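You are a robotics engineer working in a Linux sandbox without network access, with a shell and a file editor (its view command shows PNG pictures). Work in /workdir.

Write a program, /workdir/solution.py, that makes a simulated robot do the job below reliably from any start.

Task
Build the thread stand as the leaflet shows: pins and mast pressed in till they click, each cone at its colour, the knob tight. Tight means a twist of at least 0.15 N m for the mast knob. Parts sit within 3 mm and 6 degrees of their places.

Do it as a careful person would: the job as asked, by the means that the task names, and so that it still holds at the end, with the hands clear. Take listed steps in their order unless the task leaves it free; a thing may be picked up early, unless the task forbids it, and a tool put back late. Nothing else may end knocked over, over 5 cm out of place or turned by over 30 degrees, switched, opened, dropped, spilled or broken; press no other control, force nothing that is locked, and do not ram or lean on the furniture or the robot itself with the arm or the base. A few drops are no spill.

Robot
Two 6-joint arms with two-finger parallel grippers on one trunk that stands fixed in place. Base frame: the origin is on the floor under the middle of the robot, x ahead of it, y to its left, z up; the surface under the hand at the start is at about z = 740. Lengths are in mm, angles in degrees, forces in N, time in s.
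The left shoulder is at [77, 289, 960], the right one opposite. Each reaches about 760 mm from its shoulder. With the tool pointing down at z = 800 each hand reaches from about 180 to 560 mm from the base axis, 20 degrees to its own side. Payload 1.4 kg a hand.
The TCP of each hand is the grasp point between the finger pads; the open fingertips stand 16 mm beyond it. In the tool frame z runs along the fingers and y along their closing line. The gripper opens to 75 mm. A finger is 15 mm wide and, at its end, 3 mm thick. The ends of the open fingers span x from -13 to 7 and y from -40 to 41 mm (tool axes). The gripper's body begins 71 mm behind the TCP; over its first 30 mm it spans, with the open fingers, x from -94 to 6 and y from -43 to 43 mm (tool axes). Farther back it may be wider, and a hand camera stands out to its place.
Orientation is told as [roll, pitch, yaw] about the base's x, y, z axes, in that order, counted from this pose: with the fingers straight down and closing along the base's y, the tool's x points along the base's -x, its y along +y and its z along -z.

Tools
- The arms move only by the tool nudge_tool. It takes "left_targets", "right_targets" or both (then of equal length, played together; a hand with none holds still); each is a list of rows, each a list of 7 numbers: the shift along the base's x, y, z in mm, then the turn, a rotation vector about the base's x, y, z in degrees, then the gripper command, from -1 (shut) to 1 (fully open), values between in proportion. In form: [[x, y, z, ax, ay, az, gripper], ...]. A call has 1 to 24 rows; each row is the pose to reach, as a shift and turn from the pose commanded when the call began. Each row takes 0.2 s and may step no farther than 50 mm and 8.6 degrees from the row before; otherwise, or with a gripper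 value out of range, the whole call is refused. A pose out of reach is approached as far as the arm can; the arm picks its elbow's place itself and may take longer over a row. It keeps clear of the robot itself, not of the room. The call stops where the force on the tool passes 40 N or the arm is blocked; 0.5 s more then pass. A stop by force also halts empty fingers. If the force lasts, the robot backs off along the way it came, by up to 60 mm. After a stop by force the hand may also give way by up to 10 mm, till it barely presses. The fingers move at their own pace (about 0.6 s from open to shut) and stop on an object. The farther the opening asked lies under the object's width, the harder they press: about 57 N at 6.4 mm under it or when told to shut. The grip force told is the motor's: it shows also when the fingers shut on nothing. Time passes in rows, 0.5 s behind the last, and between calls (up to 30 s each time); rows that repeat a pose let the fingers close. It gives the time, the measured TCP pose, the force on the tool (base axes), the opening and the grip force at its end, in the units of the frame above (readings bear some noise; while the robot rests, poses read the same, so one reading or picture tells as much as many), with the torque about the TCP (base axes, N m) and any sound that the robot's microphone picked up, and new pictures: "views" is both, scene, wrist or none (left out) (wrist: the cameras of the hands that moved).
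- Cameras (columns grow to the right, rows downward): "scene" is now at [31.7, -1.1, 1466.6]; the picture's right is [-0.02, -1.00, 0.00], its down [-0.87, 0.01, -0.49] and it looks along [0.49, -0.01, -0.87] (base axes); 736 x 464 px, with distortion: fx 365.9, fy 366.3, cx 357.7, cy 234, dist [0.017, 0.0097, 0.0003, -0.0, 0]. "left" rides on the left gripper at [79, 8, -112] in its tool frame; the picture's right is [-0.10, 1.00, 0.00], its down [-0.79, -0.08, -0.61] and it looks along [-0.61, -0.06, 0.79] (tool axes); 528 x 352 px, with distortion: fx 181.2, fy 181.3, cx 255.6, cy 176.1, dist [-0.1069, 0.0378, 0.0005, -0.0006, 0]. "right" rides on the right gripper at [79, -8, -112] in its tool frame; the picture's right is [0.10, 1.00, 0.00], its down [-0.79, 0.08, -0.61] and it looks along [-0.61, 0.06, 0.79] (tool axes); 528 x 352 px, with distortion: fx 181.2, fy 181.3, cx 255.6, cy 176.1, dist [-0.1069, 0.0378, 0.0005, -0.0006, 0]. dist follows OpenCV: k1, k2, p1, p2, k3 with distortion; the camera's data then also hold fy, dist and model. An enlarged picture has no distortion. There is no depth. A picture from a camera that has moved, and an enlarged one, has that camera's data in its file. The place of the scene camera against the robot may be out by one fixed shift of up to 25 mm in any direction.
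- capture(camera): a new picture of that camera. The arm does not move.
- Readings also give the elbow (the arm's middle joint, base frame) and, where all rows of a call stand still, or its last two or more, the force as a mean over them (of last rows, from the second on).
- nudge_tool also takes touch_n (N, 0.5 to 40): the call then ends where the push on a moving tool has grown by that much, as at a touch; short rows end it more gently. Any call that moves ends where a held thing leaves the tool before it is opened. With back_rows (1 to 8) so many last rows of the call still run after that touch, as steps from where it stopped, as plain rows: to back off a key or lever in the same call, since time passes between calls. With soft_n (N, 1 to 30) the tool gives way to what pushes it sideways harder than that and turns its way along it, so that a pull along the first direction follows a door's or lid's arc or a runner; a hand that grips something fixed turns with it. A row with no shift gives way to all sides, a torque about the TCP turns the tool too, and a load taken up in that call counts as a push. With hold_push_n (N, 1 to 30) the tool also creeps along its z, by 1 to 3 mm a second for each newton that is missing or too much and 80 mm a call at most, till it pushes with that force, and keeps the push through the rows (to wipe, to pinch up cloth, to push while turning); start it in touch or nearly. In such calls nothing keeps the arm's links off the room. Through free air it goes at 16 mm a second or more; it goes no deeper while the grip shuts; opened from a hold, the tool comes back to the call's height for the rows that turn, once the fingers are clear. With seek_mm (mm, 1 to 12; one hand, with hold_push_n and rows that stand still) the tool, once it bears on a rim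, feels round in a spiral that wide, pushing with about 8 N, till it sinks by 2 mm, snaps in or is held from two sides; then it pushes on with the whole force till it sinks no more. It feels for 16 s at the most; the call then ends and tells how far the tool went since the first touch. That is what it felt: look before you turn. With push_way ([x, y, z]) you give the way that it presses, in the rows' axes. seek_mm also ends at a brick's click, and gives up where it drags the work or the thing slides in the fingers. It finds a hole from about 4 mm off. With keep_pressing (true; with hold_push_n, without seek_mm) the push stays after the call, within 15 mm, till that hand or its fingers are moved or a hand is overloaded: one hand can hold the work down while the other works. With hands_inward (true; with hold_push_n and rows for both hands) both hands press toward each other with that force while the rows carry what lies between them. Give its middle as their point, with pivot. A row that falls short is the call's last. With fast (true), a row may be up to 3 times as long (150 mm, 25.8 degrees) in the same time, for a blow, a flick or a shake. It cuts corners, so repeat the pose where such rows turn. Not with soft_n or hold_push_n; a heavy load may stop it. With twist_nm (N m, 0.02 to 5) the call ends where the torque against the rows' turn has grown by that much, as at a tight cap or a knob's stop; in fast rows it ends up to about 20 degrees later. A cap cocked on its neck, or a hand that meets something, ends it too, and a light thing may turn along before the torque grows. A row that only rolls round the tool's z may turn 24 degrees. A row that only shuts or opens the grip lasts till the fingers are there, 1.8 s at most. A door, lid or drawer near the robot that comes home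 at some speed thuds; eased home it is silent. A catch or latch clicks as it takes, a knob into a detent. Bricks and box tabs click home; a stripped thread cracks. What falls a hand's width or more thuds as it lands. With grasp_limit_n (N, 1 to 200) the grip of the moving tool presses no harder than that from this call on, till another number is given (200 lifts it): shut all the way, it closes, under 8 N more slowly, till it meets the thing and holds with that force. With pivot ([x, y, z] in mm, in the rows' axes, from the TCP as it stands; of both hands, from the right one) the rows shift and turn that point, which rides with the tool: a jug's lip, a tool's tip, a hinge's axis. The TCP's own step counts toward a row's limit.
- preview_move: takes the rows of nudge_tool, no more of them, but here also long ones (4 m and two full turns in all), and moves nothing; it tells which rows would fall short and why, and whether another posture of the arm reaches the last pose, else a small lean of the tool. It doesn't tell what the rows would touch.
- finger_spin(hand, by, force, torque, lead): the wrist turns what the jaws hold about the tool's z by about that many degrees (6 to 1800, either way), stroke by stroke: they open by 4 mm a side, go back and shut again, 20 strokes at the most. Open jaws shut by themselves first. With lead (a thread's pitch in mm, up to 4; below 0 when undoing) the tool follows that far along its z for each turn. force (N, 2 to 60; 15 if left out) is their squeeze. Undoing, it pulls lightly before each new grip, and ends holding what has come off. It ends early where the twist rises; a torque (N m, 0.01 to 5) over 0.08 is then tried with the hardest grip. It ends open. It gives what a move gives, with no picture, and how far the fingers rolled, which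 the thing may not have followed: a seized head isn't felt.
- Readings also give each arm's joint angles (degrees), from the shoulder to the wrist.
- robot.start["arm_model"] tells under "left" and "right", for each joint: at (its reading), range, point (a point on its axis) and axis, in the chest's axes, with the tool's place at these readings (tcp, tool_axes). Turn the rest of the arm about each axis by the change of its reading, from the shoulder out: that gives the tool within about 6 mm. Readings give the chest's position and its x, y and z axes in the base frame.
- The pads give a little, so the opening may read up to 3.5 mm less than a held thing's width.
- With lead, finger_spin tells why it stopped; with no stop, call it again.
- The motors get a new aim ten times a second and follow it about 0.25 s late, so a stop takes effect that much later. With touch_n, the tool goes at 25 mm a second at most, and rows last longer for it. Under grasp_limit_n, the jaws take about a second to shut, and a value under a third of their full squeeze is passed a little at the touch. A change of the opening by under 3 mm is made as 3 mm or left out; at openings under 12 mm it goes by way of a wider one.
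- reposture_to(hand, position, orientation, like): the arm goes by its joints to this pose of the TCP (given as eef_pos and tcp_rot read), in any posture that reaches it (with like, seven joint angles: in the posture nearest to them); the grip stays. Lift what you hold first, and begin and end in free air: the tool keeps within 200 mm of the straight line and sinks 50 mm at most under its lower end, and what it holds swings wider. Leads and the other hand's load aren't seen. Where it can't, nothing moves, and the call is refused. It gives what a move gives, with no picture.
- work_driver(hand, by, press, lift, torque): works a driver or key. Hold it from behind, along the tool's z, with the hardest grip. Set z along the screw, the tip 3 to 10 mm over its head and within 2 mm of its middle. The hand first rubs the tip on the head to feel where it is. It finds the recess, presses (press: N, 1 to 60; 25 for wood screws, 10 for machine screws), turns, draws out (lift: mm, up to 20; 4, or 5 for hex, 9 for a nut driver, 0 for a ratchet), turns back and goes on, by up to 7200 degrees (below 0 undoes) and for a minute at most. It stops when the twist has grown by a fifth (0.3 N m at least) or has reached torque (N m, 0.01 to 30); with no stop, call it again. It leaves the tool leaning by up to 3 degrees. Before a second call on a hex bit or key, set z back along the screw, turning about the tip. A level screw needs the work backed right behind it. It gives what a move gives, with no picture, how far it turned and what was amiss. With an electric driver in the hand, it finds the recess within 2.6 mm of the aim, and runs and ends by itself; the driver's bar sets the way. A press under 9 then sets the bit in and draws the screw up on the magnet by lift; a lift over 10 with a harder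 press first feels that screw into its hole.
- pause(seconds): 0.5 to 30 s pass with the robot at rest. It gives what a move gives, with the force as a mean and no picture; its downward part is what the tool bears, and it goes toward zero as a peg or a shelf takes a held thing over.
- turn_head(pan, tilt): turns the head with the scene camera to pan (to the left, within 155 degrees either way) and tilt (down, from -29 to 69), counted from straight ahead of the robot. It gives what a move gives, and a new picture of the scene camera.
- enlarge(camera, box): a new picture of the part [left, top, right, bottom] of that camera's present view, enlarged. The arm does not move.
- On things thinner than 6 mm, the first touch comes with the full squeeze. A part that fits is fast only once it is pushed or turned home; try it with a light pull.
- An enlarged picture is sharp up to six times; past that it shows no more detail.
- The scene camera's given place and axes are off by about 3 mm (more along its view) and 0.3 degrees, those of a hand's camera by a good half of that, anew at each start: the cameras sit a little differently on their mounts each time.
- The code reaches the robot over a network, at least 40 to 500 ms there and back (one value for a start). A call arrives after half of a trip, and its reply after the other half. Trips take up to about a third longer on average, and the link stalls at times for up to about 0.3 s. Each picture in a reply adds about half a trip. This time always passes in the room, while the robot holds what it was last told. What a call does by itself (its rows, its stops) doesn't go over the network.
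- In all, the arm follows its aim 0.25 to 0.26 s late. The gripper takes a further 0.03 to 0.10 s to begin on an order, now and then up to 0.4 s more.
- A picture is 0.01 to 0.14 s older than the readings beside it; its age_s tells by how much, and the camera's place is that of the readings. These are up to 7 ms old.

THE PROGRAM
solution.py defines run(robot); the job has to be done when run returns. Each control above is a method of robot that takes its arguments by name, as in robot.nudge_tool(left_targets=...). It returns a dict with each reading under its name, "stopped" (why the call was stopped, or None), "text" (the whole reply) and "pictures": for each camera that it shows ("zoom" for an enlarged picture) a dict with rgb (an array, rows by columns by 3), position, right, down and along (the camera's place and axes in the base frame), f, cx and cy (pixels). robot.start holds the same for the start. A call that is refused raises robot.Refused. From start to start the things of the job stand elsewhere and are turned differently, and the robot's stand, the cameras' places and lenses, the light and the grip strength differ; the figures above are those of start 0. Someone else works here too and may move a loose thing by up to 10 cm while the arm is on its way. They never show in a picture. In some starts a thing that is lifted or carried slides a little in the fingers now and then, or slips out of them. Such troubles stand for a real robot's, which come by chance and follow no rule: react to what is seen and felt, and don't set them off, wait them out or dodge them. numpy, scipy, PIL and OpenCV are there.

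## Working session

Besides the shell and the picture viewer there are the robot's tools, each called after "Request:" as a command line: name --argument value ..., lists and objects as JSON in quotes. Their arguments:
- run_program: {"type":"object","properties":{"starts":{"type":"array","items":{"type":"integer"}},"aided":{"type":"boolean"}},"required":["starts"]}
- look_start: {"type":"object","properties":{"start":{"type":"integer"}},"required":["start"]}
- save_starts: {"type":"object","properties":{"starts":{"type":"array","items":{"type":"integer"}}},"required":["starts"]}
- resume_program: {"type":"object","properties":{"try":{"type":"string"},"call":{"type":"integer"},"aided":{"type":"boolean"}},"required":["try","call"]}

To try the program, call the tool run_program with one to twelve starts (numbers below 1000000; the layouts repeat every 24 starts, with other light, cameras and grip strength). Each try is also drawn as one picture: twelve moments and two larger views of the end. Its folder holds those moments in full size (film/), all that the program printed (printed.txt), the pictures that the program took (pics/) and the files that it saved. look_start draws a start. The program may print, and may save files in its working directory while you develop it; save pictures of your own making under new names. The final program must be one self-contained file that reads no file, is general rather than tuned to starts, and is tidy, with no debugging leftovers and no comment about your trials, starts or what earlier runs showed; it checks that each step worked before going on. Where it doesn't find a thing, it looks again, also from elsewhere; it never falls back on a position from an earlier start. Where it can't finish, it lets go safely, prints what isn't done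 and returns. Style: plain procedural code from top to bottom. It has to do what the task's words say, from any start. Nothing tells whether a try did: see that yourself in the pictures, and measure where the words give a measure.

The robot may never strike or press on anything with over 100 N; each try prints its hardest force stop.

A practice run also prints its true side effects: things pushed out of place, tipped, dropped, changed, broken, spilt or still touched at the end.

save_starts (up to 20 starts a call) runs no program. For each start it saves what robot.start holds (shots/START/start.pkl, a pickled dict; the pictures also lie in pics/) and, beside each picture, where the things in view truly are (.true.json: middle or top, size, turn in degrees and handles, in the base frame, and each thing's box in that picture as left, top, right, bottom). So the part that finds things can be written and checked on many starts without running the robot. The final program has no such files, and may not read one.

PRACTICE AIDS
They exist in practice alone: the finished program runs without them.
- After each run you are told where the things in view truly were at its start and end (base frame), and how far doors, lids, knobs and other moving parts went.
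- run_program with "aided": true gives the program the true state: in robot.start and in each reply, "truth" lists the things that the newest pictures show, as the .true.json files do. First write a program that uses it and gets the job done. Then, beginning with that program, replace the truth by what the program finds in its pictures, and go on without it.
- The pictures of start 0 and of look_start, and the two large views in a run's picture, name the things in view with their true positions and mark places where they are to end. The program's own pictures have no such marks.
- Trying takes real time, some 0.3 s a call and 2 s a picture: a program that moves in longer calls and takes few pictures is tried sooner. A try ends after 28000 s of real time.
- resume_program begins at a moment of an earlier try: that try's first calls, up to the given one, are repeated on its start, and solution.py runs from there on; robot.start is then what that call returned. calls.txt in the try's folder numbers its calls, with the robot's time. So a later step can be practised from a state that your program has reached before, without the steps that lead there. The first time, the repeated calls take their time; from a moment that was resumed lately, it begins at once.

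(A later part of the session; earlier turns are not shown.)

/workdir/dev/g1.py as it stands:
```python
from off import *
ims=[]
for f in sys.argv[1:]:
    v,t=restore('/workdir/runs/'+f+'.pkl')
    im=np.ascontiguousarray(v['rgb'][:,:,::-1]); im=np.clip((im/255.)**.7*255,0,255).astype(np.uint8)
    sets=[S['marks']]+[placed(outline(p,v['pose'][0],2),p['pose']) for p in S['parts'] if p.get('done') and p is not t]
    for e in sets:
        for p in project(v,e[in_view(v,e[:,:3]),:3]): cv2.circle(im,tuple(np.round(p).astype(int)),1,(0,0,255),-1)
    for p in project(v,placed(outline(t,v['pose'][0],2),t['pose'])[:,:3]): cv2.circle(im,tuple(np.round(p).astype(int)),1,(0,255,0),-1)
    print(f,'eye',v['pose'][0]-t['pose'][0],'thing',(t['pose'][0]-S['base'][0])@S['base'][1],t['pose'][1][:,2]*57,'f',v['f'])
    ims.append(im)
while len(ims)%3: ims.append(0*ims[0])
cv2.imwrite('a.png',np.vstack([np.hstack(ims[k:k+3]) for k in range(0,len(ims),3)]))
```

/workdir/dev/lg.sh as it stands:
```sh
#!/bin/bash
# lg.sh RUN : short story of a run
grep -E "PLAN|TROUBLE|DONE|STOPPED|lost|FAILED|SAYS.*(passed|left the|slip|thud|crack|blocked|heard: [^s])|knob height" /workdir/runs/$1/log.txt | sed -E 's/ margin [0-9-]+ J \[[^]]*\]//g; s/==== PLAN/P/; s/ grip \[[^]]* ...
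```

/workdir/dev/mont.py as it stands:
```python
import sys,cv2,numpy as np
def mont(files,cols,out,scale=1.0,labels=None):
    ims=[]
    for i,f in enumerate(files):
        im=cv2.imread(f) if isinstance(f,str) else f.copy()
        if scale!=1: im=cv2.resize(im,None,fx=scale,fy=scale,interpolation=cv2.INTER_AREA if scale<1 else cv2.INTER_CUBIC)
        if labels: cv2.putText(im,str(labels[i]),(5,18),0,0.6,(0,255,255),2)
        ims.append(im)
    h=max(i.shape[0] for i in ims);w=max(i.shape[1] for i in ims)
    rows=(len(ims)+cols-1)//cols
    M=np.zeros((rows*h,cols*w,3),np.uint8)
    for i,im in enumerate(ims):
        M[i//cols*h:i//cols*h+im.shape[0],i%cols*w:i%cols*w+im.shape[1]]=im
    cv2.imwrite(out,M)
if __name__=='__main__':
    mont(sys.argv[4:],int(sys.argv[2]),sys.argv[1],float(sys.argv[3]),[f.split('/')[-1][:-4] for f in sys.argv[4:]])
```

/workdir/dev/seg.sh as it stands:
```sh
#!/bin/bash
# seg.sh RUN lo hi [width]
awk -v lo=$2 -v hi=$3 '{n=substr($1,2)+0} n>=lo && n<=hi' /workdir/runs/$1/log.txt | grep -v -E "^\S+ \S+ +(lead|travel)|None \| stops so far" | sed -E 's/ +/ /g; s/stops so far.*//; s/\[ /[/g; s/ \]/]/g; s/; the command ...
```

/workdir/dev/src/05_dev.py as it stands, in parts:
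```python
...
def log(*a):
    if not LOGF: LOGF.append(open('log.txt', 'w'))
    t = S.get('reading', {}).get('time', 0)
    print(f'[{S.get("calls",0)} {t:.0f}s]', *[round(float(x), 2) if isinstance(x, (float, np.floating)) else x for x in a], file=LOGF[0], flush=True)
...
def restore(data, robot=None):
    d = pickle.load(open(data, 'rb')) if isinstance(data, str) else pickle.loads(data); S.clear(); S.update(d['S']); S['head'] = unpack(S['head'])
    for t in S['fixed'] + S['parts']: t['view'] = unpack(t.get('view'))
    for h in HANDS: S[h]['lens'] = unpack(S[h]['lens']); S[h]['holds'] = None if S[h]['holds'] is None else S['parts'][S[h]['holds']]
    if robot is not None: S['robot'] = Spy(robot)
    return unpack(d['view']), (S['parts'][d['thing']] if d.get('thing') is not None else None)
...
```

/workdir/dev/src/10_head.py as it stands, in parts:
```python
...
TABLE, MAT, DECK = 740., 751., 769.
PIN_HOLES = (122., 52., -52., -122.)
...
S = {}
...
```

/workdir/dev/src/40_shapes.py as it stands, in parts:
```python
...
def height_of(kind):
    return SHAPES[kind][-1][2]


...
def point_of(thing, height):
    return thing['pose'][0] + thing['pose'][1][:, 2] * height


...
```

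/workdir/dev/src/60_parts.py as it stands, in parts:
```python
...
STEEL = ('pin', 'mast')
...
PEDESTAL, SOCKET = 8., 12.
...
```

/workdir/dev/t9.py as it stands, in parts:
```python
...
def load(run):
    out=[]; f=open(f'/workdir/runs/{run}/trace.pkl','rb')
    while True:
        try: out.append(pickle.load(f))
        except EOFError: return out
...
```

```bash
cd /workdir/dev; ./seg.sh 020_start7 992 1055 170 | grep -v -E "locate|settle" | head -50; P=../runs/020_start7/pics; ls $P | grep png | grep -E '^10[0-9][0-9]' | tr '\n' ' '; python3 mont.py a.png 4 0.45 $P/745_zoom.png $P/753_zoom.png $P/790_zoom.png $P/829_zoom.png $P/876_zoom.png $P/931_zoom.png $P/981_zoom.png $P/995_zoom.png $(ls $P/10[0-9][0-9]_zoom.png | head -4)
```

```text
[996 1474s] shut miss [-0.8 0.6 0.2 0.1 0.2 0.1] F [0.3, 0.7, 0.0] w 23.9 g 18.9
[997 1476s] stroke -0.3 miss [-1.4 0.5 -0.4 -0.1 0.5 0.9] F [-4.2, -2.0, -0.2] w 24.2 g 18.8
[1002 1484s] shut miss [-0.4 -0.2 -2.7 -0.3 0.2 0.1] F [1.4, 1.1, 0.1] w 24.2 g 19.0
[1003 1487s] stroke -0.5 miss [-1.7 0.6 -3. 0.4 0.1 1.6] F [-3.1, -1.9, 0.1] w 24.2 g 18.3
[1009 1496s] shut miss [0.3 0.4 -1.1 -0.2 0.3 0.4] F [-4.9, -1.0, 0.8] w 24.4 g 18.4
[1010 1498s] stroke -0.7 miss [-1.2 1.6 -0.5 0.2 0.1 1.1] F [-3.2, -2.5, 0.7] w 24.4 g 19.2
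[1014 1505s] shut miss [-0.8 0.1 -0.4 -0. 0. 0.6] F [2.1, -0.6, 3.5] w 24.2 g 18.8
[1015 1509s] stroke -0.8 miss [-3.1 0.4 -0.3 -0.1 0.4 1.4] F [-4.6, -3.0, 1.3] w 23.7 g 19.4
[1024 1522s] shut miss [-2.9 -6.3 -6.6 -1.9 2.2 -0.5] F [-0.1, -3.7, 3.9] w 0.0 g 26.0
[1029 1532s] say knob height [0. 0.9 0.9] 0.93 0.64
[1029 1532s] say knob height [-0. 0.9 0.9] 0.93 0.64
[1029 1532s] say knob height [-0. 0.9 1.] 0.93 0.63
[1029 1532s] say knob height [-0. 0.5 4.8] 0.17 0.25
[1038 1548s] shut miss [2.2 2.9 5.2 1.4 -0.7 0.6] F [-3.7, -1.8, -0.1] w 23.9 g 18.0
[1039 1548s] stopped in row 11: the held thing the tool| 
[1039 1552s] stroke 0.7 miss [-0.2 -0.1 10.1 -1. -1.7 0.2] F [-3.5, -0.6, 2.7] w 1.6 g 0.6
[1043 1559s] shut miss [0. -0.4 -2.6 -0.1 0.5 0.2] F [-0.7, 0.1, 0.3] w 23.7 g 27.2
[1044 1560s] tighten 0.1 miss [-0.3 2.2 -2.8 0. -0.6 2.3] F [3.6, 0.5, 3.5] w 23.7 g 27.1
[1045 1561s] tighten 0.1 miss [0.2 1.6 -2.8 -0. -0.4 3.] F [3.0, 1.3, 2.7] w 23.7 g 27.5
[1050 1570s] say knob height [0.1 0.9 0.9] 0.93 0.63
[1050 1570s] say knob height [0. 0.9 1.] 0.93 0.63
[1050 1570s] say knob height [-0. 0.9 1.] 0.93 0.63
[1050 1570s] say knob height [0. -0.1 7.3] 0.1 0.24
[1051 1570s] say inspect yellow 0.84 0.68 [0.7 0.6 0. -0. 0.1 -0.]
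[1052 1570s] say inspect green 0.84 0.72 [-0.8 1.4 -0. -0. -0.2 0.]
[1053 1570s] say inspect red 0.82 0.68 [-0.1 0.8 -0. -0. 0.1 0.]
[1054 1570s] say inspect blue 0.84 0.67 [2.2 0.8 0. 0.2 0.4 -0.]
[1055 1570s] say inspect bar 0.08 0.2 [-0.3 1.1 -0. -0. -0. 0.2]
[1055 1570s] found bar 0.0
[1055 1570s] say STOPPED a bar is no longer in its place ['last check']
1004_zoom.png 1009_zoom.png 1021_zoom.png 1027_zoom.png 1035_zoom.png 1047_zoom.png 1054_zoom.png 1060_zoom.png 1066_zoom.png 1073_zoom.png 1079_zoom.png 1090_zoom.png 1093_zoom.png 1095_zoom.png 1097_zoom.png 
```

View /workdir/dev/a.png

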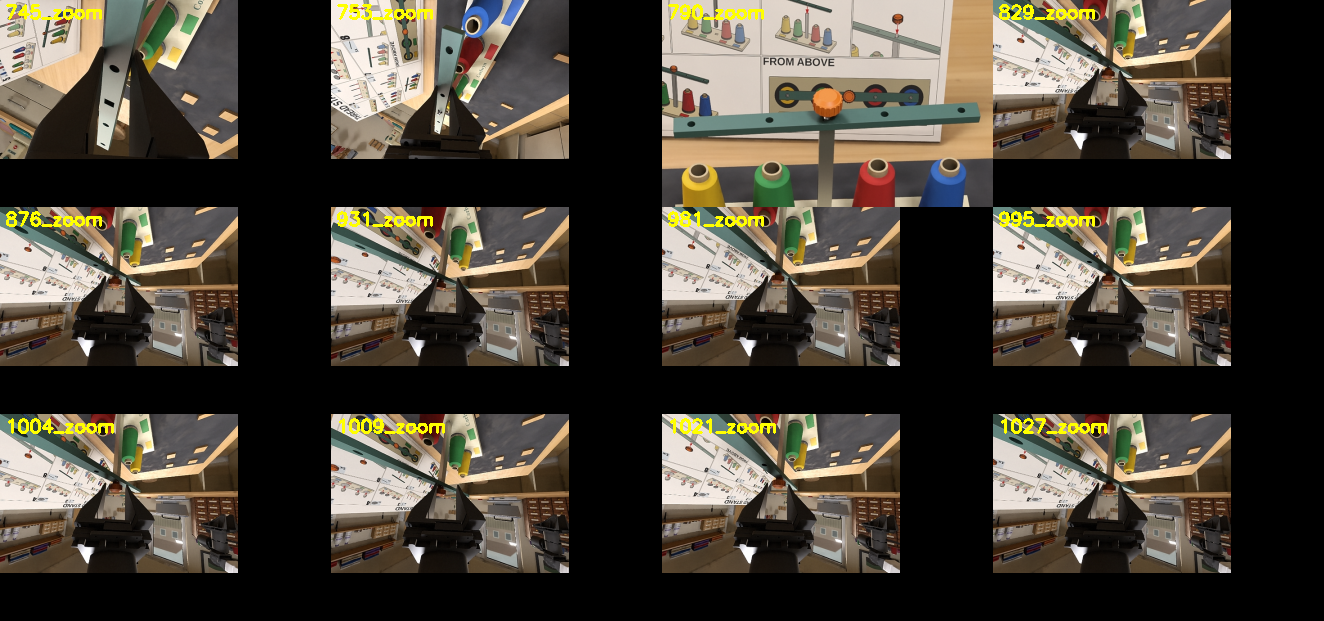

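```bash
cd /workdir/dev; cat t9.py; python3 t9.py 020_start7 1015 1026 | cut -c1-220; ./seg.sh 020_start7 1015 1040 200; ls ../runs/020_start4 | grep -v -E "jpg|pkl"
```

```text
from off import *
np.set_printoptions(precision=2, suppress=True, linewidth=250, floatmode='fixed', sign=' ')
def load(run):
    out=[]; f=open(f'/workdir/runs/{run}/trace.pkl','rb')
    while True:
        try: out.append(pickle.load(f))
        except EOFError: return out
if __name__=='__main__':
  T=load(sys.argv[1]); lo,hi=int(sys.argv[2]),int(sys.argv[3]); prev=None
  for n,kw,r,cm in T:
    h='left' if 'left_targets' in kw else 'right'; S[h]=dict(shoulder=cm[h][1]); rows=np.array(kw[h+'_targets'])
    S['reading']=r; q=read_angles(h); c=joints(h,displaced(cm[h][0],rows[-1,:6]))[0]; c0=joints(h,cm[h][0])[0]
    if lo<=n<=hi and prev is not None:
        print(n,f"{r['time']:.1f}",len(rows),'S' if r['stopped'] else ' ','dc',(c-c0)[:4],'dq',(q-prev)[:4],'lead',c-q, 'F',np.array(r[h+'_force']))
    prev=q
1015 1509.1 11   dc [11.04  1.67 -3.02  2.91] dq [10.99  0.67 -1.52  1.96] lead [ 0.05  1.24 -1.81  1.33  1.46  1.65] F [-4.60 -3.00  1.30]
1016 1510.7 2   dc [ 0.00  0.00  0.00  0.00] dq [-0.01 -0.19  0.29 -0.14] lead [ 0.06  1.43 -2.10  1.48  1.53  1.75] F [ 1.10  1.10  0.80]
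1017 1513.7 12   dc [-11.05  -1.66   3.20  -2.96] dq [-11.08  -0.67   1.19  -0.24] lead [ 0.09  0.44 -0.10 -1.24 -0.74 -0.70] F [-6.90 -3.50  3.20]
1019 1515.1 3   dc [ 0.14  0.19 -0.11 -1.56] dq [ 0.03  0.38 -0.26 -0.59] lead [ 0.16  0.08  0.04 -1.49 -0.37 -0.33] F [-6.40 -4.30  1.90]
1020 1516.2 3   dc [ 0.05  0.43 -0.87  0.52] dq [ 0.08  0.03 -0.05  0.09] lead [ 0.01  0.48 -0.77 -0.09 -0.10 -0.04] F [-4.00 -3.60  2.70]
1021 1517.4 3   dc [ 0.01  0.24 -0.74  0.09] dq [ 0.00  0.73 -1.51  1.04] lead [ 0.02 -0.21  0.65 -1.04  0.03  0.02] F [-7.60 -4.30  0.60]
1022 1518.6 3   dc [-0.01  0.56 -0.69  0.52] dq [-0.02  0.20 -0.36  0.18] lead [ 0.04  0.14 -0.21 -0.18  0.04 -0.05] F [-7.30 -5.30  1.80]
1023 1519.8 3   dc [-0.01 -0.09 -0.33  0.18] dq [ 0.03  0.52 -1.33  0.99] lead [ 0.00 -0.47  0.88 -0.99  0.34  0.06] F [-6.90 -2.70  0.40]
1024 1522.4 2   dc [ 0.00  0.00  0.00  0.00] dq [-0.17  0.01  0.49  0.92] lead [ 0.17 -0.28 -0.37 -1.44 -1.09  0.30] F [-0.10 -3.70  3.90]
1025 1523.6 2   dc [ 0.00  0.00  0.00  0.00] dq [ 0.24  0.04 -0.16 -0.17] lead [-0.08 -0.31 -0.21 -1.27  0.86  0.28] F [-6.10 -2.40 -1.00]
1026 1525.0 4   dc [ 0.08  1.97 -9.29  9.77] dq [ 0.09  1.92 -9.42  6.02] lead [-0.09 -0.26 -0.08  2.48  0.16  0.04] F [-4.30 -2.00 -1.50]
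[1015 1509s] stroke -0.8 miss [-3.1 0.4 -0.3 -0.1 0.4 1.4] F [-4.6, -3.0, 1.3] w 23.7 g 19.4
[1018 1514s] locate [0.1 0.1 -0.2 -0. -0.1 -0.1] 0.52 67 
[1023 1520s] settle 5 [1.1 -0.6 0.] 0.78 [0.3 -1.4 -0.4]
[1024 1522s] shut miss [-2.9 -6.3 -6.6 -1.9 2.2 -0.5] F [-0.1, -3.7, 3.9] w 0.0 g 26.0
[1029 1532s] say knob height [0. 0.9 0.9] 0.93 0.64
[1029 1532s] say knob height [-0. 0.9 0.9] 0.93 0.64
[1029 1532s] say knob height [-0. 0.9 1.] 0.93 0.63
[1029 1532s] say knob height [-0. 0.5 4.8] 0.17 0.25
[1032 1539s] locate [-1.2 -0.5 -0.2 -0.2 0.3 0.3] 1.0 52 
[1034 1543s] locate [-0.8 -0.3 -0.3 -0.2 0.1 0.] 0.99 99 
[1036 1545s] locate [0.1 -0.3 -0.4 -0.1 -0.1 -0.1] 0.95 114 
[1037 1546s] settle 1 [0.6 -1. 0.] -0.36 [-0.8 0. -0.3]
[1038 1548s] shut miss [2.2 2.9 5.2 1.4 -0.7 0.6] F [-3.7, -1.8, -0.1] w 23.9 g 18.0
[1039 1548s] stopped in row 11: the held thing the tool| 
[1039 1552s] stroke 0.7 miss [-0.2 -0.1 10.1 -1. -1.7 0.2] F [-3.5, -0.6, 2.7] w 1.6 g 0.6
calls.txt
film
film.png
log.txt
pics
printed.txt
solution.py
```

```bash
cd /workdir/dev; cat > h1.py <<'E'
from off import *
for run in sys.argv[1:]:
    fs=sorted(glob.glob(f'/workdir/runs/{run}/*_survey.pkl')); v,_=restore(fs[-1])
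    o=[]
    for p in S['parts']:
        if p['kind'] in STEEL and p.get('done'):
            h=height_of(p['kind']); tip,eye=point_of(p,h),p['view']['pose'][0]
            t=tip+(eye-tip)*(DECK-SOCKET+h-tip[2])/(eye[2]-tip[2])
            l=(t-S['base'][0])@S['base'][1]; y=min((0,)+PIN_HOLES,key=lambda y:abs(y-l[1]))
            o.append(f"{p['kind'][0]}{y:.0f}: {l[0]:.1f} {l[1]-y:.1f}")
    print(run,sorted(o))
E
python3 h1.py 020_start{4,7,8,19,20,37}; for r in 20 7; do python3 g2.py 020_start$r | tail -n +2 | cut -c1-200 | head -5; done
```

```text
020_start4 ['m0: 0.2 -0.1', 'p-122: 2.3 -0.2', 'p-52: 0.9 -0.5', 'p122: 1.0 1.6', 'p52: 1.1 0.5']
020_start7 ['m0: -0.1 -0.2', 'p-122: 0.3 -0.6', 'p-52: 0.5 -0.6', 'p122: 2.5 1.6', 'p52: -0.4 -0.7']
020_start8 ['p-122: 1.6 -0.7', 'p-52: 2.0 0.3', 'p122: 1.1 0.9', 'p52: -0.7 -0.6']
020_start19 ['p-122: 2.4 -0.4', 'p-52: 1.8 1.1', 'p122: 1.7 0.2', 'p52: 1.0 1.1']
020_start20 ['p-122: 2.9 1.5', 'p-52: 1.1 1.4', 'p122: 1.4 1.6', 'p52: 1.1 1.6']
020_start37 ['m0: 0.2 1.1', 'p-122: -0.1 2.3', 'p-52: 1.7 1.6', 'p122: 1.7 0.1', 'p52: -1.6 -0.9']
0255 right 122: top [0.1 0.4] 0.89 az 71 | 52: top [-0.1  0.1] 0.89 az 66 | -52: top [ 0.8 -0.2] 0.95 az 53 | -122: top [1.6 0.7] 0.97 az 34
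0258 right 122: top [-0.2  0. ] 0.85 az 71 | 52: top [-0.4 -0. ] 0.87 az 66 | -52: top [ 0.6 -0.4] 0.95 az 53 | -122: top [0.1 0.2] 0.94 az 34
0265 right 122: top [-0.2  0. ] 0.90 az 71 | 52: top [-0.   0.4] 0.91 az 66 | -52: top [ 1.  -0.4] 0.98 az 52 | -122: top [ 0.1 -0. ] 0.86 az 34
0271 right 122: top [-0.   0.4] 0.85 az 72 | 52: top [0.2 0.3] 0.89 az 68 | -52: top [ 0.7 -0.8] 0.96 az 54 | -122: top [0.5 0.2] 0.93 az 35
0295 right 122: top [-0.   0.4] 0.89 az 72 | 52: top [0.1 0.1] 0.86 az 68 | -52: top [ 1.4 -0.2] 0.95 az 55 | -122: top [ 1.3 -0.4] 0.86 az 35
0194 right 122: top [ 1.  -0.5] 0.87 az 70 | 52: top [ 0.  -0.1] 0.98 az 65 | -52: top [0.2 0.3] 0.88 az 51 | -122: top [-0.5 -0.6] 0.93 az 33
0197 right 122: top [1.2 0. ] 0.88 az 70 | 52: top [0.1 0.6] 0.93 az 65 | -52: top [0.5 0.3] 0.89 az 51 | -122: top [-0.1 -0.5] 0.97 az 33
0218 left -52: top [ 0.4 -1. ] 0.94 az -51 | -122: top [-1.1 -0.7] 0.90 az -63
0221 left -52: top [-0.2 -0.6] 0.86 az -50 | -122: top [-1.1 -0.7] 0.94 az -63
0243 left 122: top [1.2 0.8] 0.90 az 24 | 52: top [-0.3 -0.2] 0.91 az -4 | -52: top [ 1.  -1.8] 0.89 az -39 | -122: top [ 0.1 -0.6] 0.81 az -53
```

```bash
cd /workdir/runs; python3 - <<'E'
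import re,glob,collections
import numpy as np
for f in sorted(glob.glob('01[6-9]_*/log.txt')+glob.glob('020_*/log.txt')):
    n=0
    for l in open(f):
        m=re.match(r'\[(\d+) \S+ held (\w+) \[(.*?)\] ([\d.]+).* w ([\d.]+)',l)
        if m:
            n+=1
            d=np.array(m[3].split(),float)
            if np.linalg.norm(d[:3])>4 or abs(d[4])>5 or float(m[4])<.52: print(f[:-8],m[1],m[2],d,m[4],m[5])
        if 'left the tool' in l or 'not between' in l: print(f[:-8],l[:110].strip())
    print(f,n)
E
```

```text
016_start13/log.txt 2
017_start13/log.txt 0
018_start13/log.txt 2
019_start13/log.txt 4
020_start19 86 pin [-3.7  0.2  1.8  0.2 -3.5 -0.1] 0.92 6.9
020_start19/log.txt 38
020_start20 189 pin [-4.2  0.4 -0.1  0.  -3.4 -0. ] 1.0 6.6
020_start20 265 disc [-0.5 -0.2 -0.4  0.8 -5.5 -0.5] 0.81 48.8
020_start20 295 disc [ 1.2 -0.6 -5.1 -0.3 -4.6  0.1] 0.5 49.5
020_start20 319 disc [ 4.  -0.5 -1.4 -0.9  0.5  0.7] 0.78 47.3
020_start20/log.txt 26
020_start37 [531 762s]   SAYS nudge_tool stopped in row 2 (left hand): the held thing left the tool; the commanded pose is
020_start37 639 mast [ 3.9 -0.2 -3.1 -0.1  2.1  0. ] 0.95 9.1
020_start37 688 mast [-3.2  0.2  3.5 -0.2 -2.4 -0.1] 0.94 9.1
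020_start37 701 mast [ 4.7 -0.1 -6.6 -0.   3.5  0.2] 0.89 9.1
020_start37 710 mast [ 5.8 -0.7 -8.8  0.3  4.5  0.1] 0.77 9.1
020_start37 [805 1258s]   SAYS nudge_tool stopped in row 6 (left hand): the held thing left the tool; the commanded pose i
020_start37 [805 1260s] say TROUBLE the left hand was stopped on its way: stopped in row 6 (left hand): the held thing lef
020_start37/log.txt 52
020_start4 189 disc [ 1.6 -0.8 -4.4  0.1 -4.3 -0. ] 0.4 49.6
020_start4 192 disc [ 1.4 -0.3 -2.8 -0.4  1.   0.2] 0.45 49.6
020_start4 201 disc [-0.4  0.2 -2.4 -0.3  3.3  0.1] 0.3 49.6
020_start4 222 disc [-1.  -0.1 -0.4 -0.2  2.2  0.2] 0.31 46.9
020_start4 225 disc [ 1.7 -0.4 -1.3 -0.1  7.5  0.1] 0.32 46.9
020_start4 [299 393s] say TROUBLE the holder is not between the fingers
020_start4 [896 1323s]   SAYS nudge_tool stopped in row 13 (right hand): the held thing left the tool; the commanded pose
020_start4 [959 1425s]   SAYS nudge_tool stopped in row 11 (right hand): the held thing left the tool; the commanded pose
020_start4/log.txt 45
020_start7 371 holder [ 1.4 -0.4 -1.   0.5 12.4 -0.4] 0.83 22.8
020_start7 478 holder [ 0.7 -0.4  0.7  0.  -2.8 -0. ] 0.23 23.0
020_start7 481 holder [-2.1 -0.4  0.4 -0.2 -3.   0.3] 0.35 23.0
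020_start7 658 mast [ 7.3  0.4 -8.2 -0.1  5.   0.2] 0.95 13.3
020_start7 [1039 1548s]   SAYS nudge_tool stopped in row 11 (right hand): the held thing left the tool; the commanded pos
020_start7/log.txt 42
020_start8 54 pin [-4.  -0.3  1.7  0.  -3.1 -0. ] 0.88 6.5
020_start8 [326 474s] say TROUBLE the holder is not between the fingers
020_start8 [439 644s]   SAYS nudge_tool stopped in row 7 (right hand): the held thing left the tool; the commanded pose i
020_start8 [439 646s] say TROUBLE the right hand was stopped on its way: stopped in row 7 (right hand): the held thing le
020_start8 471 holder [-2.8 -0.2 -0.1  0.2 -0.3  0.2] 0.3 22.9
020_start8 481 holder [-1.8  0.6 -0.7  0.2 -4.3  0.1] 0.25 22.9
020_start8 487 holder [-2.1 -0.3 -0.6  0.2 -0.4  0.2] 0.28 22.9
020_start8 494 holder [-1.5 -0.3  0.1  0.1 -0.3  0.1] 0.3 22.9
020_start8 592 holder [-0.8  0.9 -1.6  0.1 -3.   0. ] 0.27 22.9
020_start8 598 holder [-1.5  0.4 -0.8  0.1  0.   0.1] 0.36 22.9
020_start8 605 holder [-1.2  0.4 -1.   0.  -0.2  0. ] 0.39 22.9
020_start8 613 holder [-0.5  0.5 -0.7 -0.1 -0.5 -0.1] 0.33 22.9
020_start8 [832 1227s]   SAYS nudge_tool stopped in row 7 (left hand): the held thing left the tool; the commanded pose i
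020_start8 [832 1230s] say TROUBLE the left hand was stopped on its way: stopped in row 7 (left hand): the held thing lef
020_start8/log.txt 64
```

```bash
cd /workdir/dev; python3 g1.py 020_start4/0189_held 020_start4/0201_held 020_start4/0222_held 020_start7/0478_held 020_start8/0471_held 020_start8/0592_held 020_start37/0710_held 020_start7/0658_held 020_start20/0295_held | cut -c1-160
```

```text
020_start4/0189_held eye [-112.7  -72.4   71.2] thing [  -3.1 -128.4   83.4] [ 0.8  0.5 57. ] f 939.5
020_start4/0201_held eye [-104.4  -66.3   73.7] thing [  -3.5 -122.4   74.4] [ 0.7  0.2 57. ] f 854.5
020_start4/0222_held eye [-117.1   81.1   33.9] thing [  0.5 -53.5  91.5] [-0.4  0.  57. ] f 956.0
020_start7/0478_held eye [-123.2   82.8    4.6] thing [  -4.2 -122.1   85.6] [ 1.  -0.2 57. ] f 867.0
020_start8/0471_held eye [ -8.2  28.  158.7] thing [ -4.1 -53.9  72.1] [ 1.  -0.2 57. ] f 945.8
020_start8/0592_held eye [ -8.9  28.9 157. ] thing [ -2.5 -53.   72.8] [ 0.6 -0.1 57. ] f 935.8
020_start37/0710_held eye [   4.6 -130.7  134.1] thing [-186.9 -316.7    7.6] [-0.7  1.3 57. ] f 402.8
020_start7/0658_held eye [-138.    -3.5  135.6] thing [-5.2 -4.4 -4.5] [ 1.4  1.  57. ] f 427.9
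020_start20/0295_held eye [-103.3  -68.6   80.4] thing [   1.5 -125.8   89.8] [ 0.   0.5 57. ] f 855.4
```

View /workdir/dev/a.png

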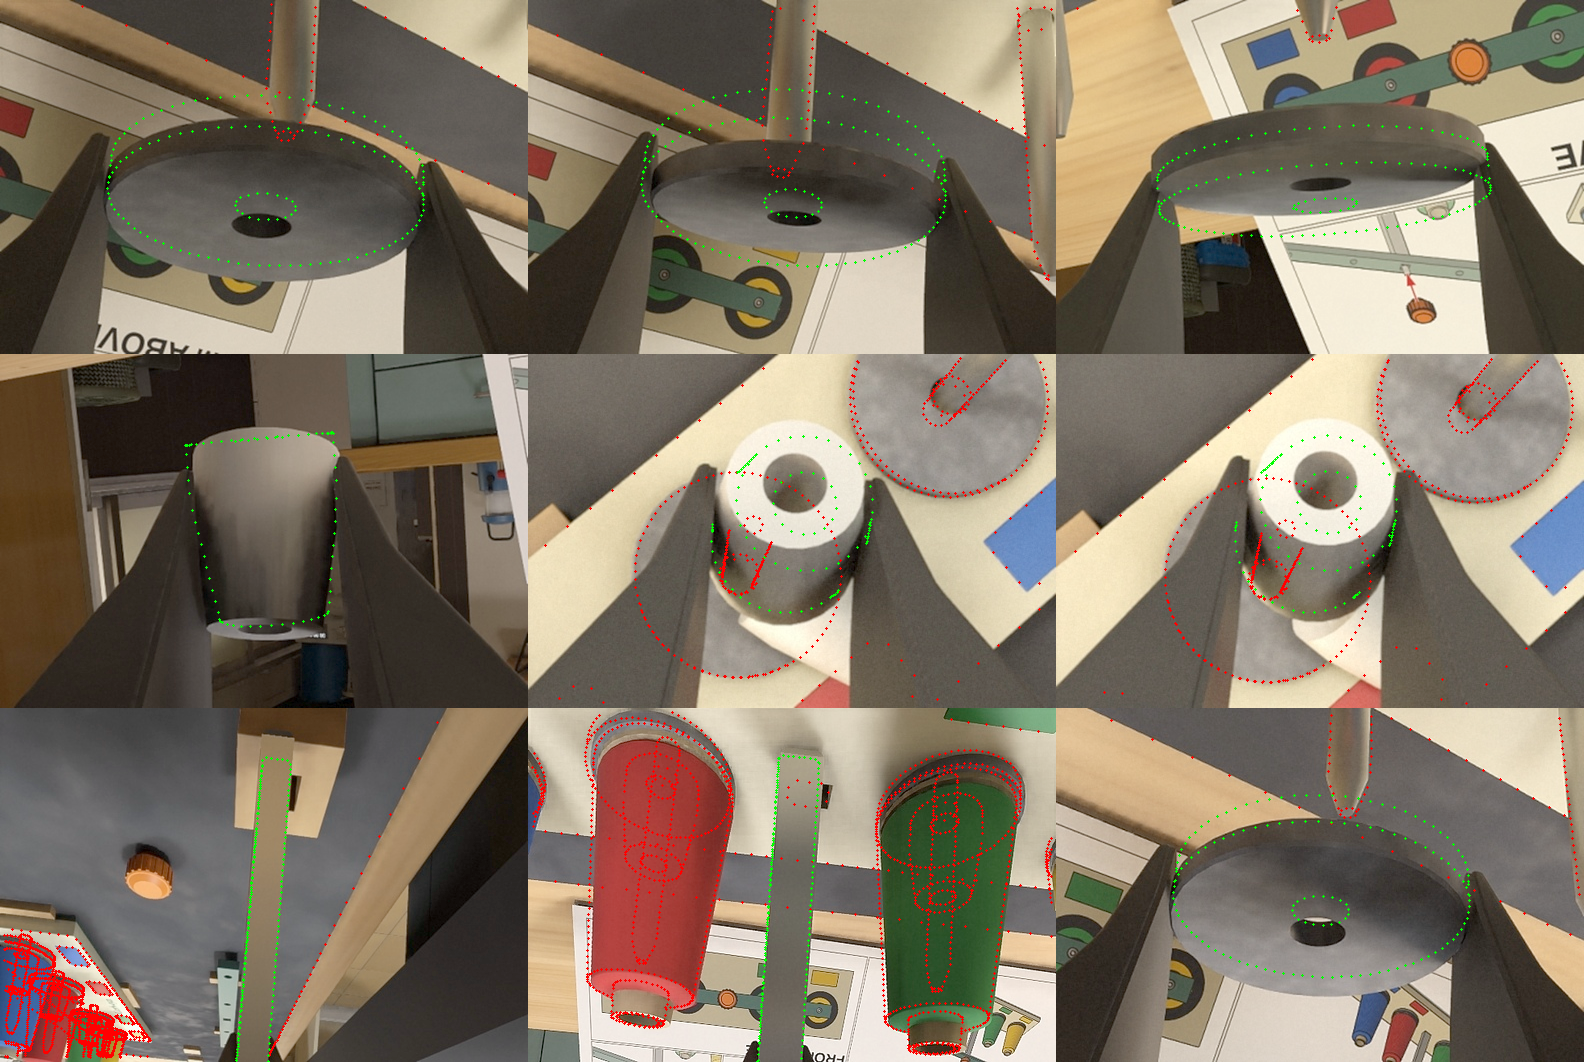

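```bash
cd /workdir/dev; ./seg.sh 020_start37 520 540 230; python3 t9.py 020_start37 528 536 | cut -c1-200; echo; ./seg.sh 020_start37 795 850 170 | grep -v -E "settle|locate" | head -40
```

```text
[520 745s] say inspect blue 0.77 0.64 [-0. 0.5 0. 0.1 0.3 0.]
[520 745s] say DONE blue [-0. 0.5 0.]
[520 745s] ==== PLAN red 7.04 from [-24. 241. -18.] up to [-0. -52. 5.] last grip [-3.2 0. 50.5] tilt 30 margin 87 J [0. 15. 134. -1. 91. 0.] > tilt 30 margin 125 J [37. 35. 97. 17. 87. -7.] cpu 35
[522 750s] locate [-0.5 -0.6 1.5 -0.3 -0.1 -0.1] 1.0 142 
[523 750s] take red [1. -0.9 -0.3 -0. 0. -0.] 0.7 0
[525 753s] settle 2 [-1.2 0.4 0.] 0.47 [0. -0.1 0.3]
[528 759s] settle 2 [-0.6 0.1 0.] 0.38 [0. 0.3 0.2]
[529 761s] shut miss [0.5 0. -0.2 -0.1 -0.3 -0.3] F [0.3, 0.3, -0.2] w 40.3 g 15.4
[531 762s] stopped in row 2: the held thing the tool| 
[531 763s] say TROUBLE the cone did not come up with the fingers
[532 763s] stopped in row 6: the force on the tool passed its limit at 43 N (the readings are from after the stop)| 
[537 770s] say inspect red -0.34 0.09 [-0.2 -0. -0. 0.1 0. 0.]
[537 770s] found red 0.79 [-34. 241. -18.] [-0. -0. 1.]
[537 770s] ==== PLAN red 7.05 from [-34. 241. -18.] up to [-0. -52. 5.] last grip [-3.2 0. 50.5] tilt 30 margin 76 J [0. 14. 137. -2. 91. -0.] > tilt 30 margin 126 J [37. 35. 97. 17. 87. -7.] cpu 37
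[539 776s] locate [-0.2 -0. 0.2 -0.1 -0.1 -0.1] 1.0 158 
[540 776s] take red [1.4 -0.9 0.1 -0. 0. -0.] 0.69 0
528 758.9 3   dc [-0.20 -0.46  0.23 -0.19] dq [-0.23 -0.11  0.05  0.06] lead [-0.02 -0.41  0.26 -0.06 -0.03 -0.06] F [ 1.60 -0.20 -0.60]
529 760.9 2   dc [ 0.00  0.00  0.00  0.00] dq [-0.07 -0.06  0.01  0.04] lead [ 0.06 -0.21  0.11 -0.10  0.10  0.01] F [ 0.30  0.30 -0.20]
530 761.6 1   dc [-0.06 -0.79 -0.50  1.63] dq [-0.00 -0.61 -0.34  0.65] lead [ 0.00 -0.40 -0.06  0.88 -0.05 -0.08] F [ 0.20  0.50 -2.10]
531 763.0 2 S dc [-0.00 -3.66 -1.84  5.20] dq [-0.18 -3.57 -1.92  5.09] lead [ 0.18 -0.49  0.02  1.00  0.04 -0.11] F [ 0.00  0.60  0.10]
532 764.8 7 S dc [ 0.15  0.32  0.90 -0.67] dq [ 0.04 -3.59 -2.41  7.89] lead [ 0.11  3.91  3.31 -8.56 -0.18  0.06] F [-0.10  0.10 -1.70]
533 765.8 2   dc [ 0.00  0.00  0.00  0.00] dq [-0.17 -0.07 -0.44  1.21] lead [ 0.17  0.07  0.44 -1.21  0.08 -0.02] F [-0.60 -0.70 -0.90]
534 767.3 5   dc [-0.17 -5.92 -7.20 13.95] dq [-0.17 -6.08 -6.90 13.58] lead [ 0.17  0.23  0.13 -0.84  0.13  0.07] F [-0.20 -0.10 -2.40]
535 770.3 12   dc [-54.96   6.86 -33.26  55.26] dq [-55.76   7.75 -34.18  55.24] lead [ 0.98 -0.65  1.05 -0.82 -0.19  0.36] F [-1.10 -1.60 -0.70]

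[796 1247s] take knob [-1.5 -0.9 2.9 -0.3 -0.1 0.] 0.58 0
[802 1256s] shut miss [0.5 -1.8 1.1 -0.4 0.2 -0.] F [-1.1, 3.5, 0.4] w 23.8 g 16.9
[805 1258s] stopped in row 6: the held thing the tool| 
[805 1260s] say TROUBLE the hand was stopped on its way: stopped in row 6: the held thing left the tool
[811 1272s] say inspect knob -0.39 0.13 [0.3 -0.8 0. 0. 0. -0.]
[811 1272s] found knob 0.94 [-108. -246. -18.] [0. 0. 1.]
[811 1272s] ==== PLAN knob 9.61 from [-108. -246. -18.] up to [0. 0. 162.] last grip [-2. 7.4 19.8] tilt 30 margin 58 J [60. 57. 71. 22. 83. -14.] > tilt 30 margin 85 J [
[815 1282s] take knob [-1.1 -1.3 2.8 -0.6 -0.2 0.] 0.6 0
[822 1294s] shut miss [0.3 -1.5 -0.4 -1.1 -0.3 0.6] F [0.9, -0.6, 0.3] w 23.8 g 17.7
[827 1299s] held knob [-2.2 -0.5 -1.1 0.3 -0.5 -0.2] 0.61 w 23.8
[830 1301s] held knob [-0.1 -0.1 0.1 0.1 0.1 -0.1] 0.59 w 23.8
[832 1303s] stopped in row 4: TOUCH| 
[832 1304s] say dip [-1. 1.6 -0.3] [-1.0, 1.3, 0.1]
[836 1306s] held knob [-0.3 -0. 0.1 -0.2 0.6 0.1] 0.6 w 23.8
[839 1310s] say dip [-0.4 0.4 4.] [-3.5, 1.3, 1.8]
[840 1312s] lowered miss [0.8 -0.4 -0.2 1.3 0.5 -0.1] F [-0.9, -0.1, -1.0] w 23.8 g 17.8
[846 1319s] say inspect knob 0.44 0.71 [0.5 1. 0. -0.1 -0. -0.]
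[846 1319s] found knob 0.0
[846 1319s] found knob 0.0
[849 1325s] found knob 0.0
```

```bash
cd /workdir/dev; ./lg.sh 020_start19 130 | tail -12; ./seg.sh 020_start19 560 700 170 | grep -E "found|inspect|lost" | head -30;  ./lg.sh 020_start8 130 | tail -6; ./seg.sh 020_start8 832 900 170 | grep -E "found|inspect|lost" | head -20; ls ../runs/020_start19/*survey.jpg | tail -1;  ls ../runs/020_start8/*survey.jpg | tail -1
```

```text
[466 699s] DONE holder [ 1.9 -0.2 0. ]
[466 699s] P holder right 10.07 from [ 78. -389. -29.] up to [ 0. -122. 5.] last tilt 38 > tilt 38
[468 705s] locate right [-0. 0.2 -0.2 0. 0. -0. ] 1.0 16 FAILED
[495 742s] DONE holder [ 0.2 -0.5 0. ]
[500 742s] P red right 7.96 from [-16. 219. -18.] up to [ 0. -52. 5.] last tilt 45 > tilt 45
[528 790s] DONE red [-0.1 -1. 0. ]
[528 790s] P yellow left 7.17 from [-25. 326. -18.] up to [ -0. 122. 5.] last tilt 38 > tilt 38
[554 830s] DONE yellow [2.3 0.1 0. ]
[554 830s] P blue right 15.22 from [ 61. 258. -18.] up to [ 0. -122. 5.] last tilt 60 > tilt 60
[557 841s] locate right [-0.4 -0.5 -1.2 -0.2 0. 0. ] 1.0 20 FAILED
[583 878s] DONE blue [ 1.3 -0.4 -0. ]
[713 1104s] STOPPED a cone is not in its place ['cones', 'mast', 'guide bar', 'knob', 'last check']
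[583 878s] say inspect blue 0.82 0.69 [1.3 -0.4 -0. -0. -0.2 0.]
[586 883s] found green 0.65 [146. 336. -5.] [1. 0. -0.1]
[587 883s] found green 0.63 [146. 336. -5.] [1. 0. -0.1]
[592 894s] found green 0.64 [146. 338. -5.] [1. 0. -0.1]
[593 894s] found green 0.64 [146. 338. -5.] [1. 0. -0.1]
[598 904s] found green 0.67 [146. 336. -5.] [1. 0. -0.1]
[599 904s] found green 0.65 [147. 336. -5.] [1. 0. -0.1]
[604 915s] found green 0.71 [145. 337. -5.] [1. 0. -0.1]
[605 915s] found green 0.67 [145. 337. -5.] [1. 0. -0.1]
[610 925s] found green 0.68 [146. 336. -5.] [1. 0. -0.1]
[611 925s] found green 0.64 [146. 336. -5.] [1. 0. -0.1]
[616 936s] found green 0.62 [146. 337. -5.] [1. 0. -0.1]
[617 936s] found green 0.66 [146. 337. -5.] [1. 0. -0.1]
[622 947s] found green 0.7 [146. 336. -5.] [1. 0. -0.1]
[623 947s] found green 0.66 [146. 336. -5.] [1. 0. -0.1]
[628 957s] found green 0.74 [146. 336. -5.] [1. 0. -0.1]
[629 957s] found green 0.64 [146. 336. -5.] [1. 0. -0.1]
[634 968s] found green 0.71 [146. 336. -5.] [1. 0. -0.1]
[635 968s] found green 0.67 [146. 336. -5.] [1. 0. -0.1]
[640 978s] found green 0.77 [146. 336. -5.] [1. 0. -0.1]
[641 978s] found green 0.71 [147. 336. -5.] [1. 0. -0.1]
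[646 989s] found green 0.73 [146. 336. -5.] [1. 0. -0.1]
[647 989s] found green 0.65 [146. 336. -5.] [1. 0. -0.1]
[652 999s] found green 0.76 [146. 335. -5.] [1. 0. -0.1]
[653 999s] found green 0.72 [146. 335. -5.] [1. 0. -0.1]
[658 1009s] found green 0.76 [146. 336. -5.] [1. 0. -0.1]
[659 1009s] found green 0.71 [147. 336. -5.] [1. 0. -0.1]
[664 1020s] found green 0.75 [146. 335. -5.] [1. 0. -0.1]
[665 1020s] found green 0.72 [146. 335. -5.] [1. 0. -0.1]
[670 1030s] found green 0.73 [146. 336. -5.] [1. 0. -0.1]
[868 1282s] DONE yellow [ 1.9 0.6 -0. ]
[868 1282s] P blue right 13.29 from [ 76. 247. -18.] up to [ -0. -122. 5.] last tilt 60 > tilt 60
[871 1294s] locate right [-0.1 0.1 0. 0. 0. -0. ] 0.06 1 FAILED
[905 1340s] DONE blue [ 0.8 -0.9 -0. ]
[942 1383s] locate left [-0.4 -0.8 -0.2 0. 0.1 -0.1] 0.23 36 FAILED
[943 1383s] STOPPED a cone is not to be found ['cones', 'mast', 'guide bar', 'knob', 'last check']
[837 1238s] say inspect green -0.45 0.17 [1.2 -0.3 0. -0.1 0. -0.]
[837 1238s] found green 0.0
[837 1238s] found green 0.57 [99. 337. -5.] [0.9 0.4 -0.1]
[838 1238s] say inspect green 0.49 0.38 [1. 0.1 0.2 -0.1 0.2 0.2]
[838 1238s] found green 0.0
[867 1282s] say inspect yellow 0.84 0.69 [1.9 0.6 -0. -0.2 -0.2 0.]
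[867 1282s] found green 0.56 [99. 337. -5.] [0.9 0.4 -0.1]
[868 1282s] say inspect green 0.48 0.4 [0.4 0.9 0.2 -0.2 0.2 -0.6]
[868 1282s] found green 0.0
../runs/020_start19/0709_survey.jpg
../runs/020_start8/0905_survey.jpg
```

```bash
cd /workdir/dev; python3 mont.py a.png 2 1 $(ls ../runs/020_start19/*survey.jpg | sed -n '1p;$p') $(ls ../runs/020_start8/*survey.jpg | sed -n '1p;$p') $(ls ../runs/020_start8/*inspect.jpg | tail -1) $(ls ../runs/020_start19/*hunt.jpg | tail -1); grep -E "found green|lost green" ../runs/020_start19/log.txt | head; python3 - <<'E'
import json
for n in (1,4,15,17,19):
    import glob
    f=sorted(glob.glob(f'/workdir/shots/{n}/pics/*scene.true.json'))[0]
    d=json.load(open(f)); L=d if isinstance(d,list) else d.get('things',d)
    print(n,[(t['name'][:12],t.get('centre'),t.get('size'),t.get('turn')) for t in L if 'cone' in t['name'] and 'holder' not in t['name'] and t.get('centre',[0,0,800])[2]<785], [t['centre'] for t in L if 'guide bar' in t['name']])
E
```

```text
[8 7s] found green 0.8 [146. 335.  -5.] [ 1.   0.  -0.1]
[586 883s] found green 0.65 [146. 336.  -5.] [ 1.   0.  -0.1]
[587 883s] found green 0.63 [146. 336.  -5.] [ 1.   0.  -0.1]
[592 894s] found green 0.64 [146. 338.  -5.] [ 1.   0.  -0.1]
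[593 894s] found green 0.64 [146. 338.  -5.] [ 1.   0.  -0.1]
[598 904s] found green 0.67 [146. 336.  -5.] [ 1.   0.  -0.1]
[599 904s] found green 0.65 [147. 336.  -5.] [ 1.   0.  -0.1]
[604 915s] found green 0.71 [145. 337.  -5.] [ 1.   0.  -0.1]
[605 915s] found green 0.67 [145. 337.  -5.] [ 1.   0.  -0.1]
[610 925s] found green 0.68 [146. 336.  -5.] [ 1.   0.  -0.1]
1 [('green overlo', [683.0, 235.0, 758.0], [48.0, 48.0, 85.0], None)] [[320.0, -80.0, 763.0]]
4 [('blue overloc', [721.0, 234.0, 758.0], [48.0, 48.0, 85.0], None)] [[370.0, -30.0, 763.0]]
15 [('green overlo', [668.0, 235.0, 758.0], [48.0, 48.0, 85.0], None)] [[320.0, -80.0, 763.0]]
17 [('green overlo', [622.0, 384.0, 758.0], [48.0, 48.0, 85.0], None)] [[320.0, -30.0, 763.0]]
19 [('green overlo', [731.0, 247.0, 758.0], [48.0, 48.0, 85.0], None)] [[370.0, -80.0, 763.0]]
```

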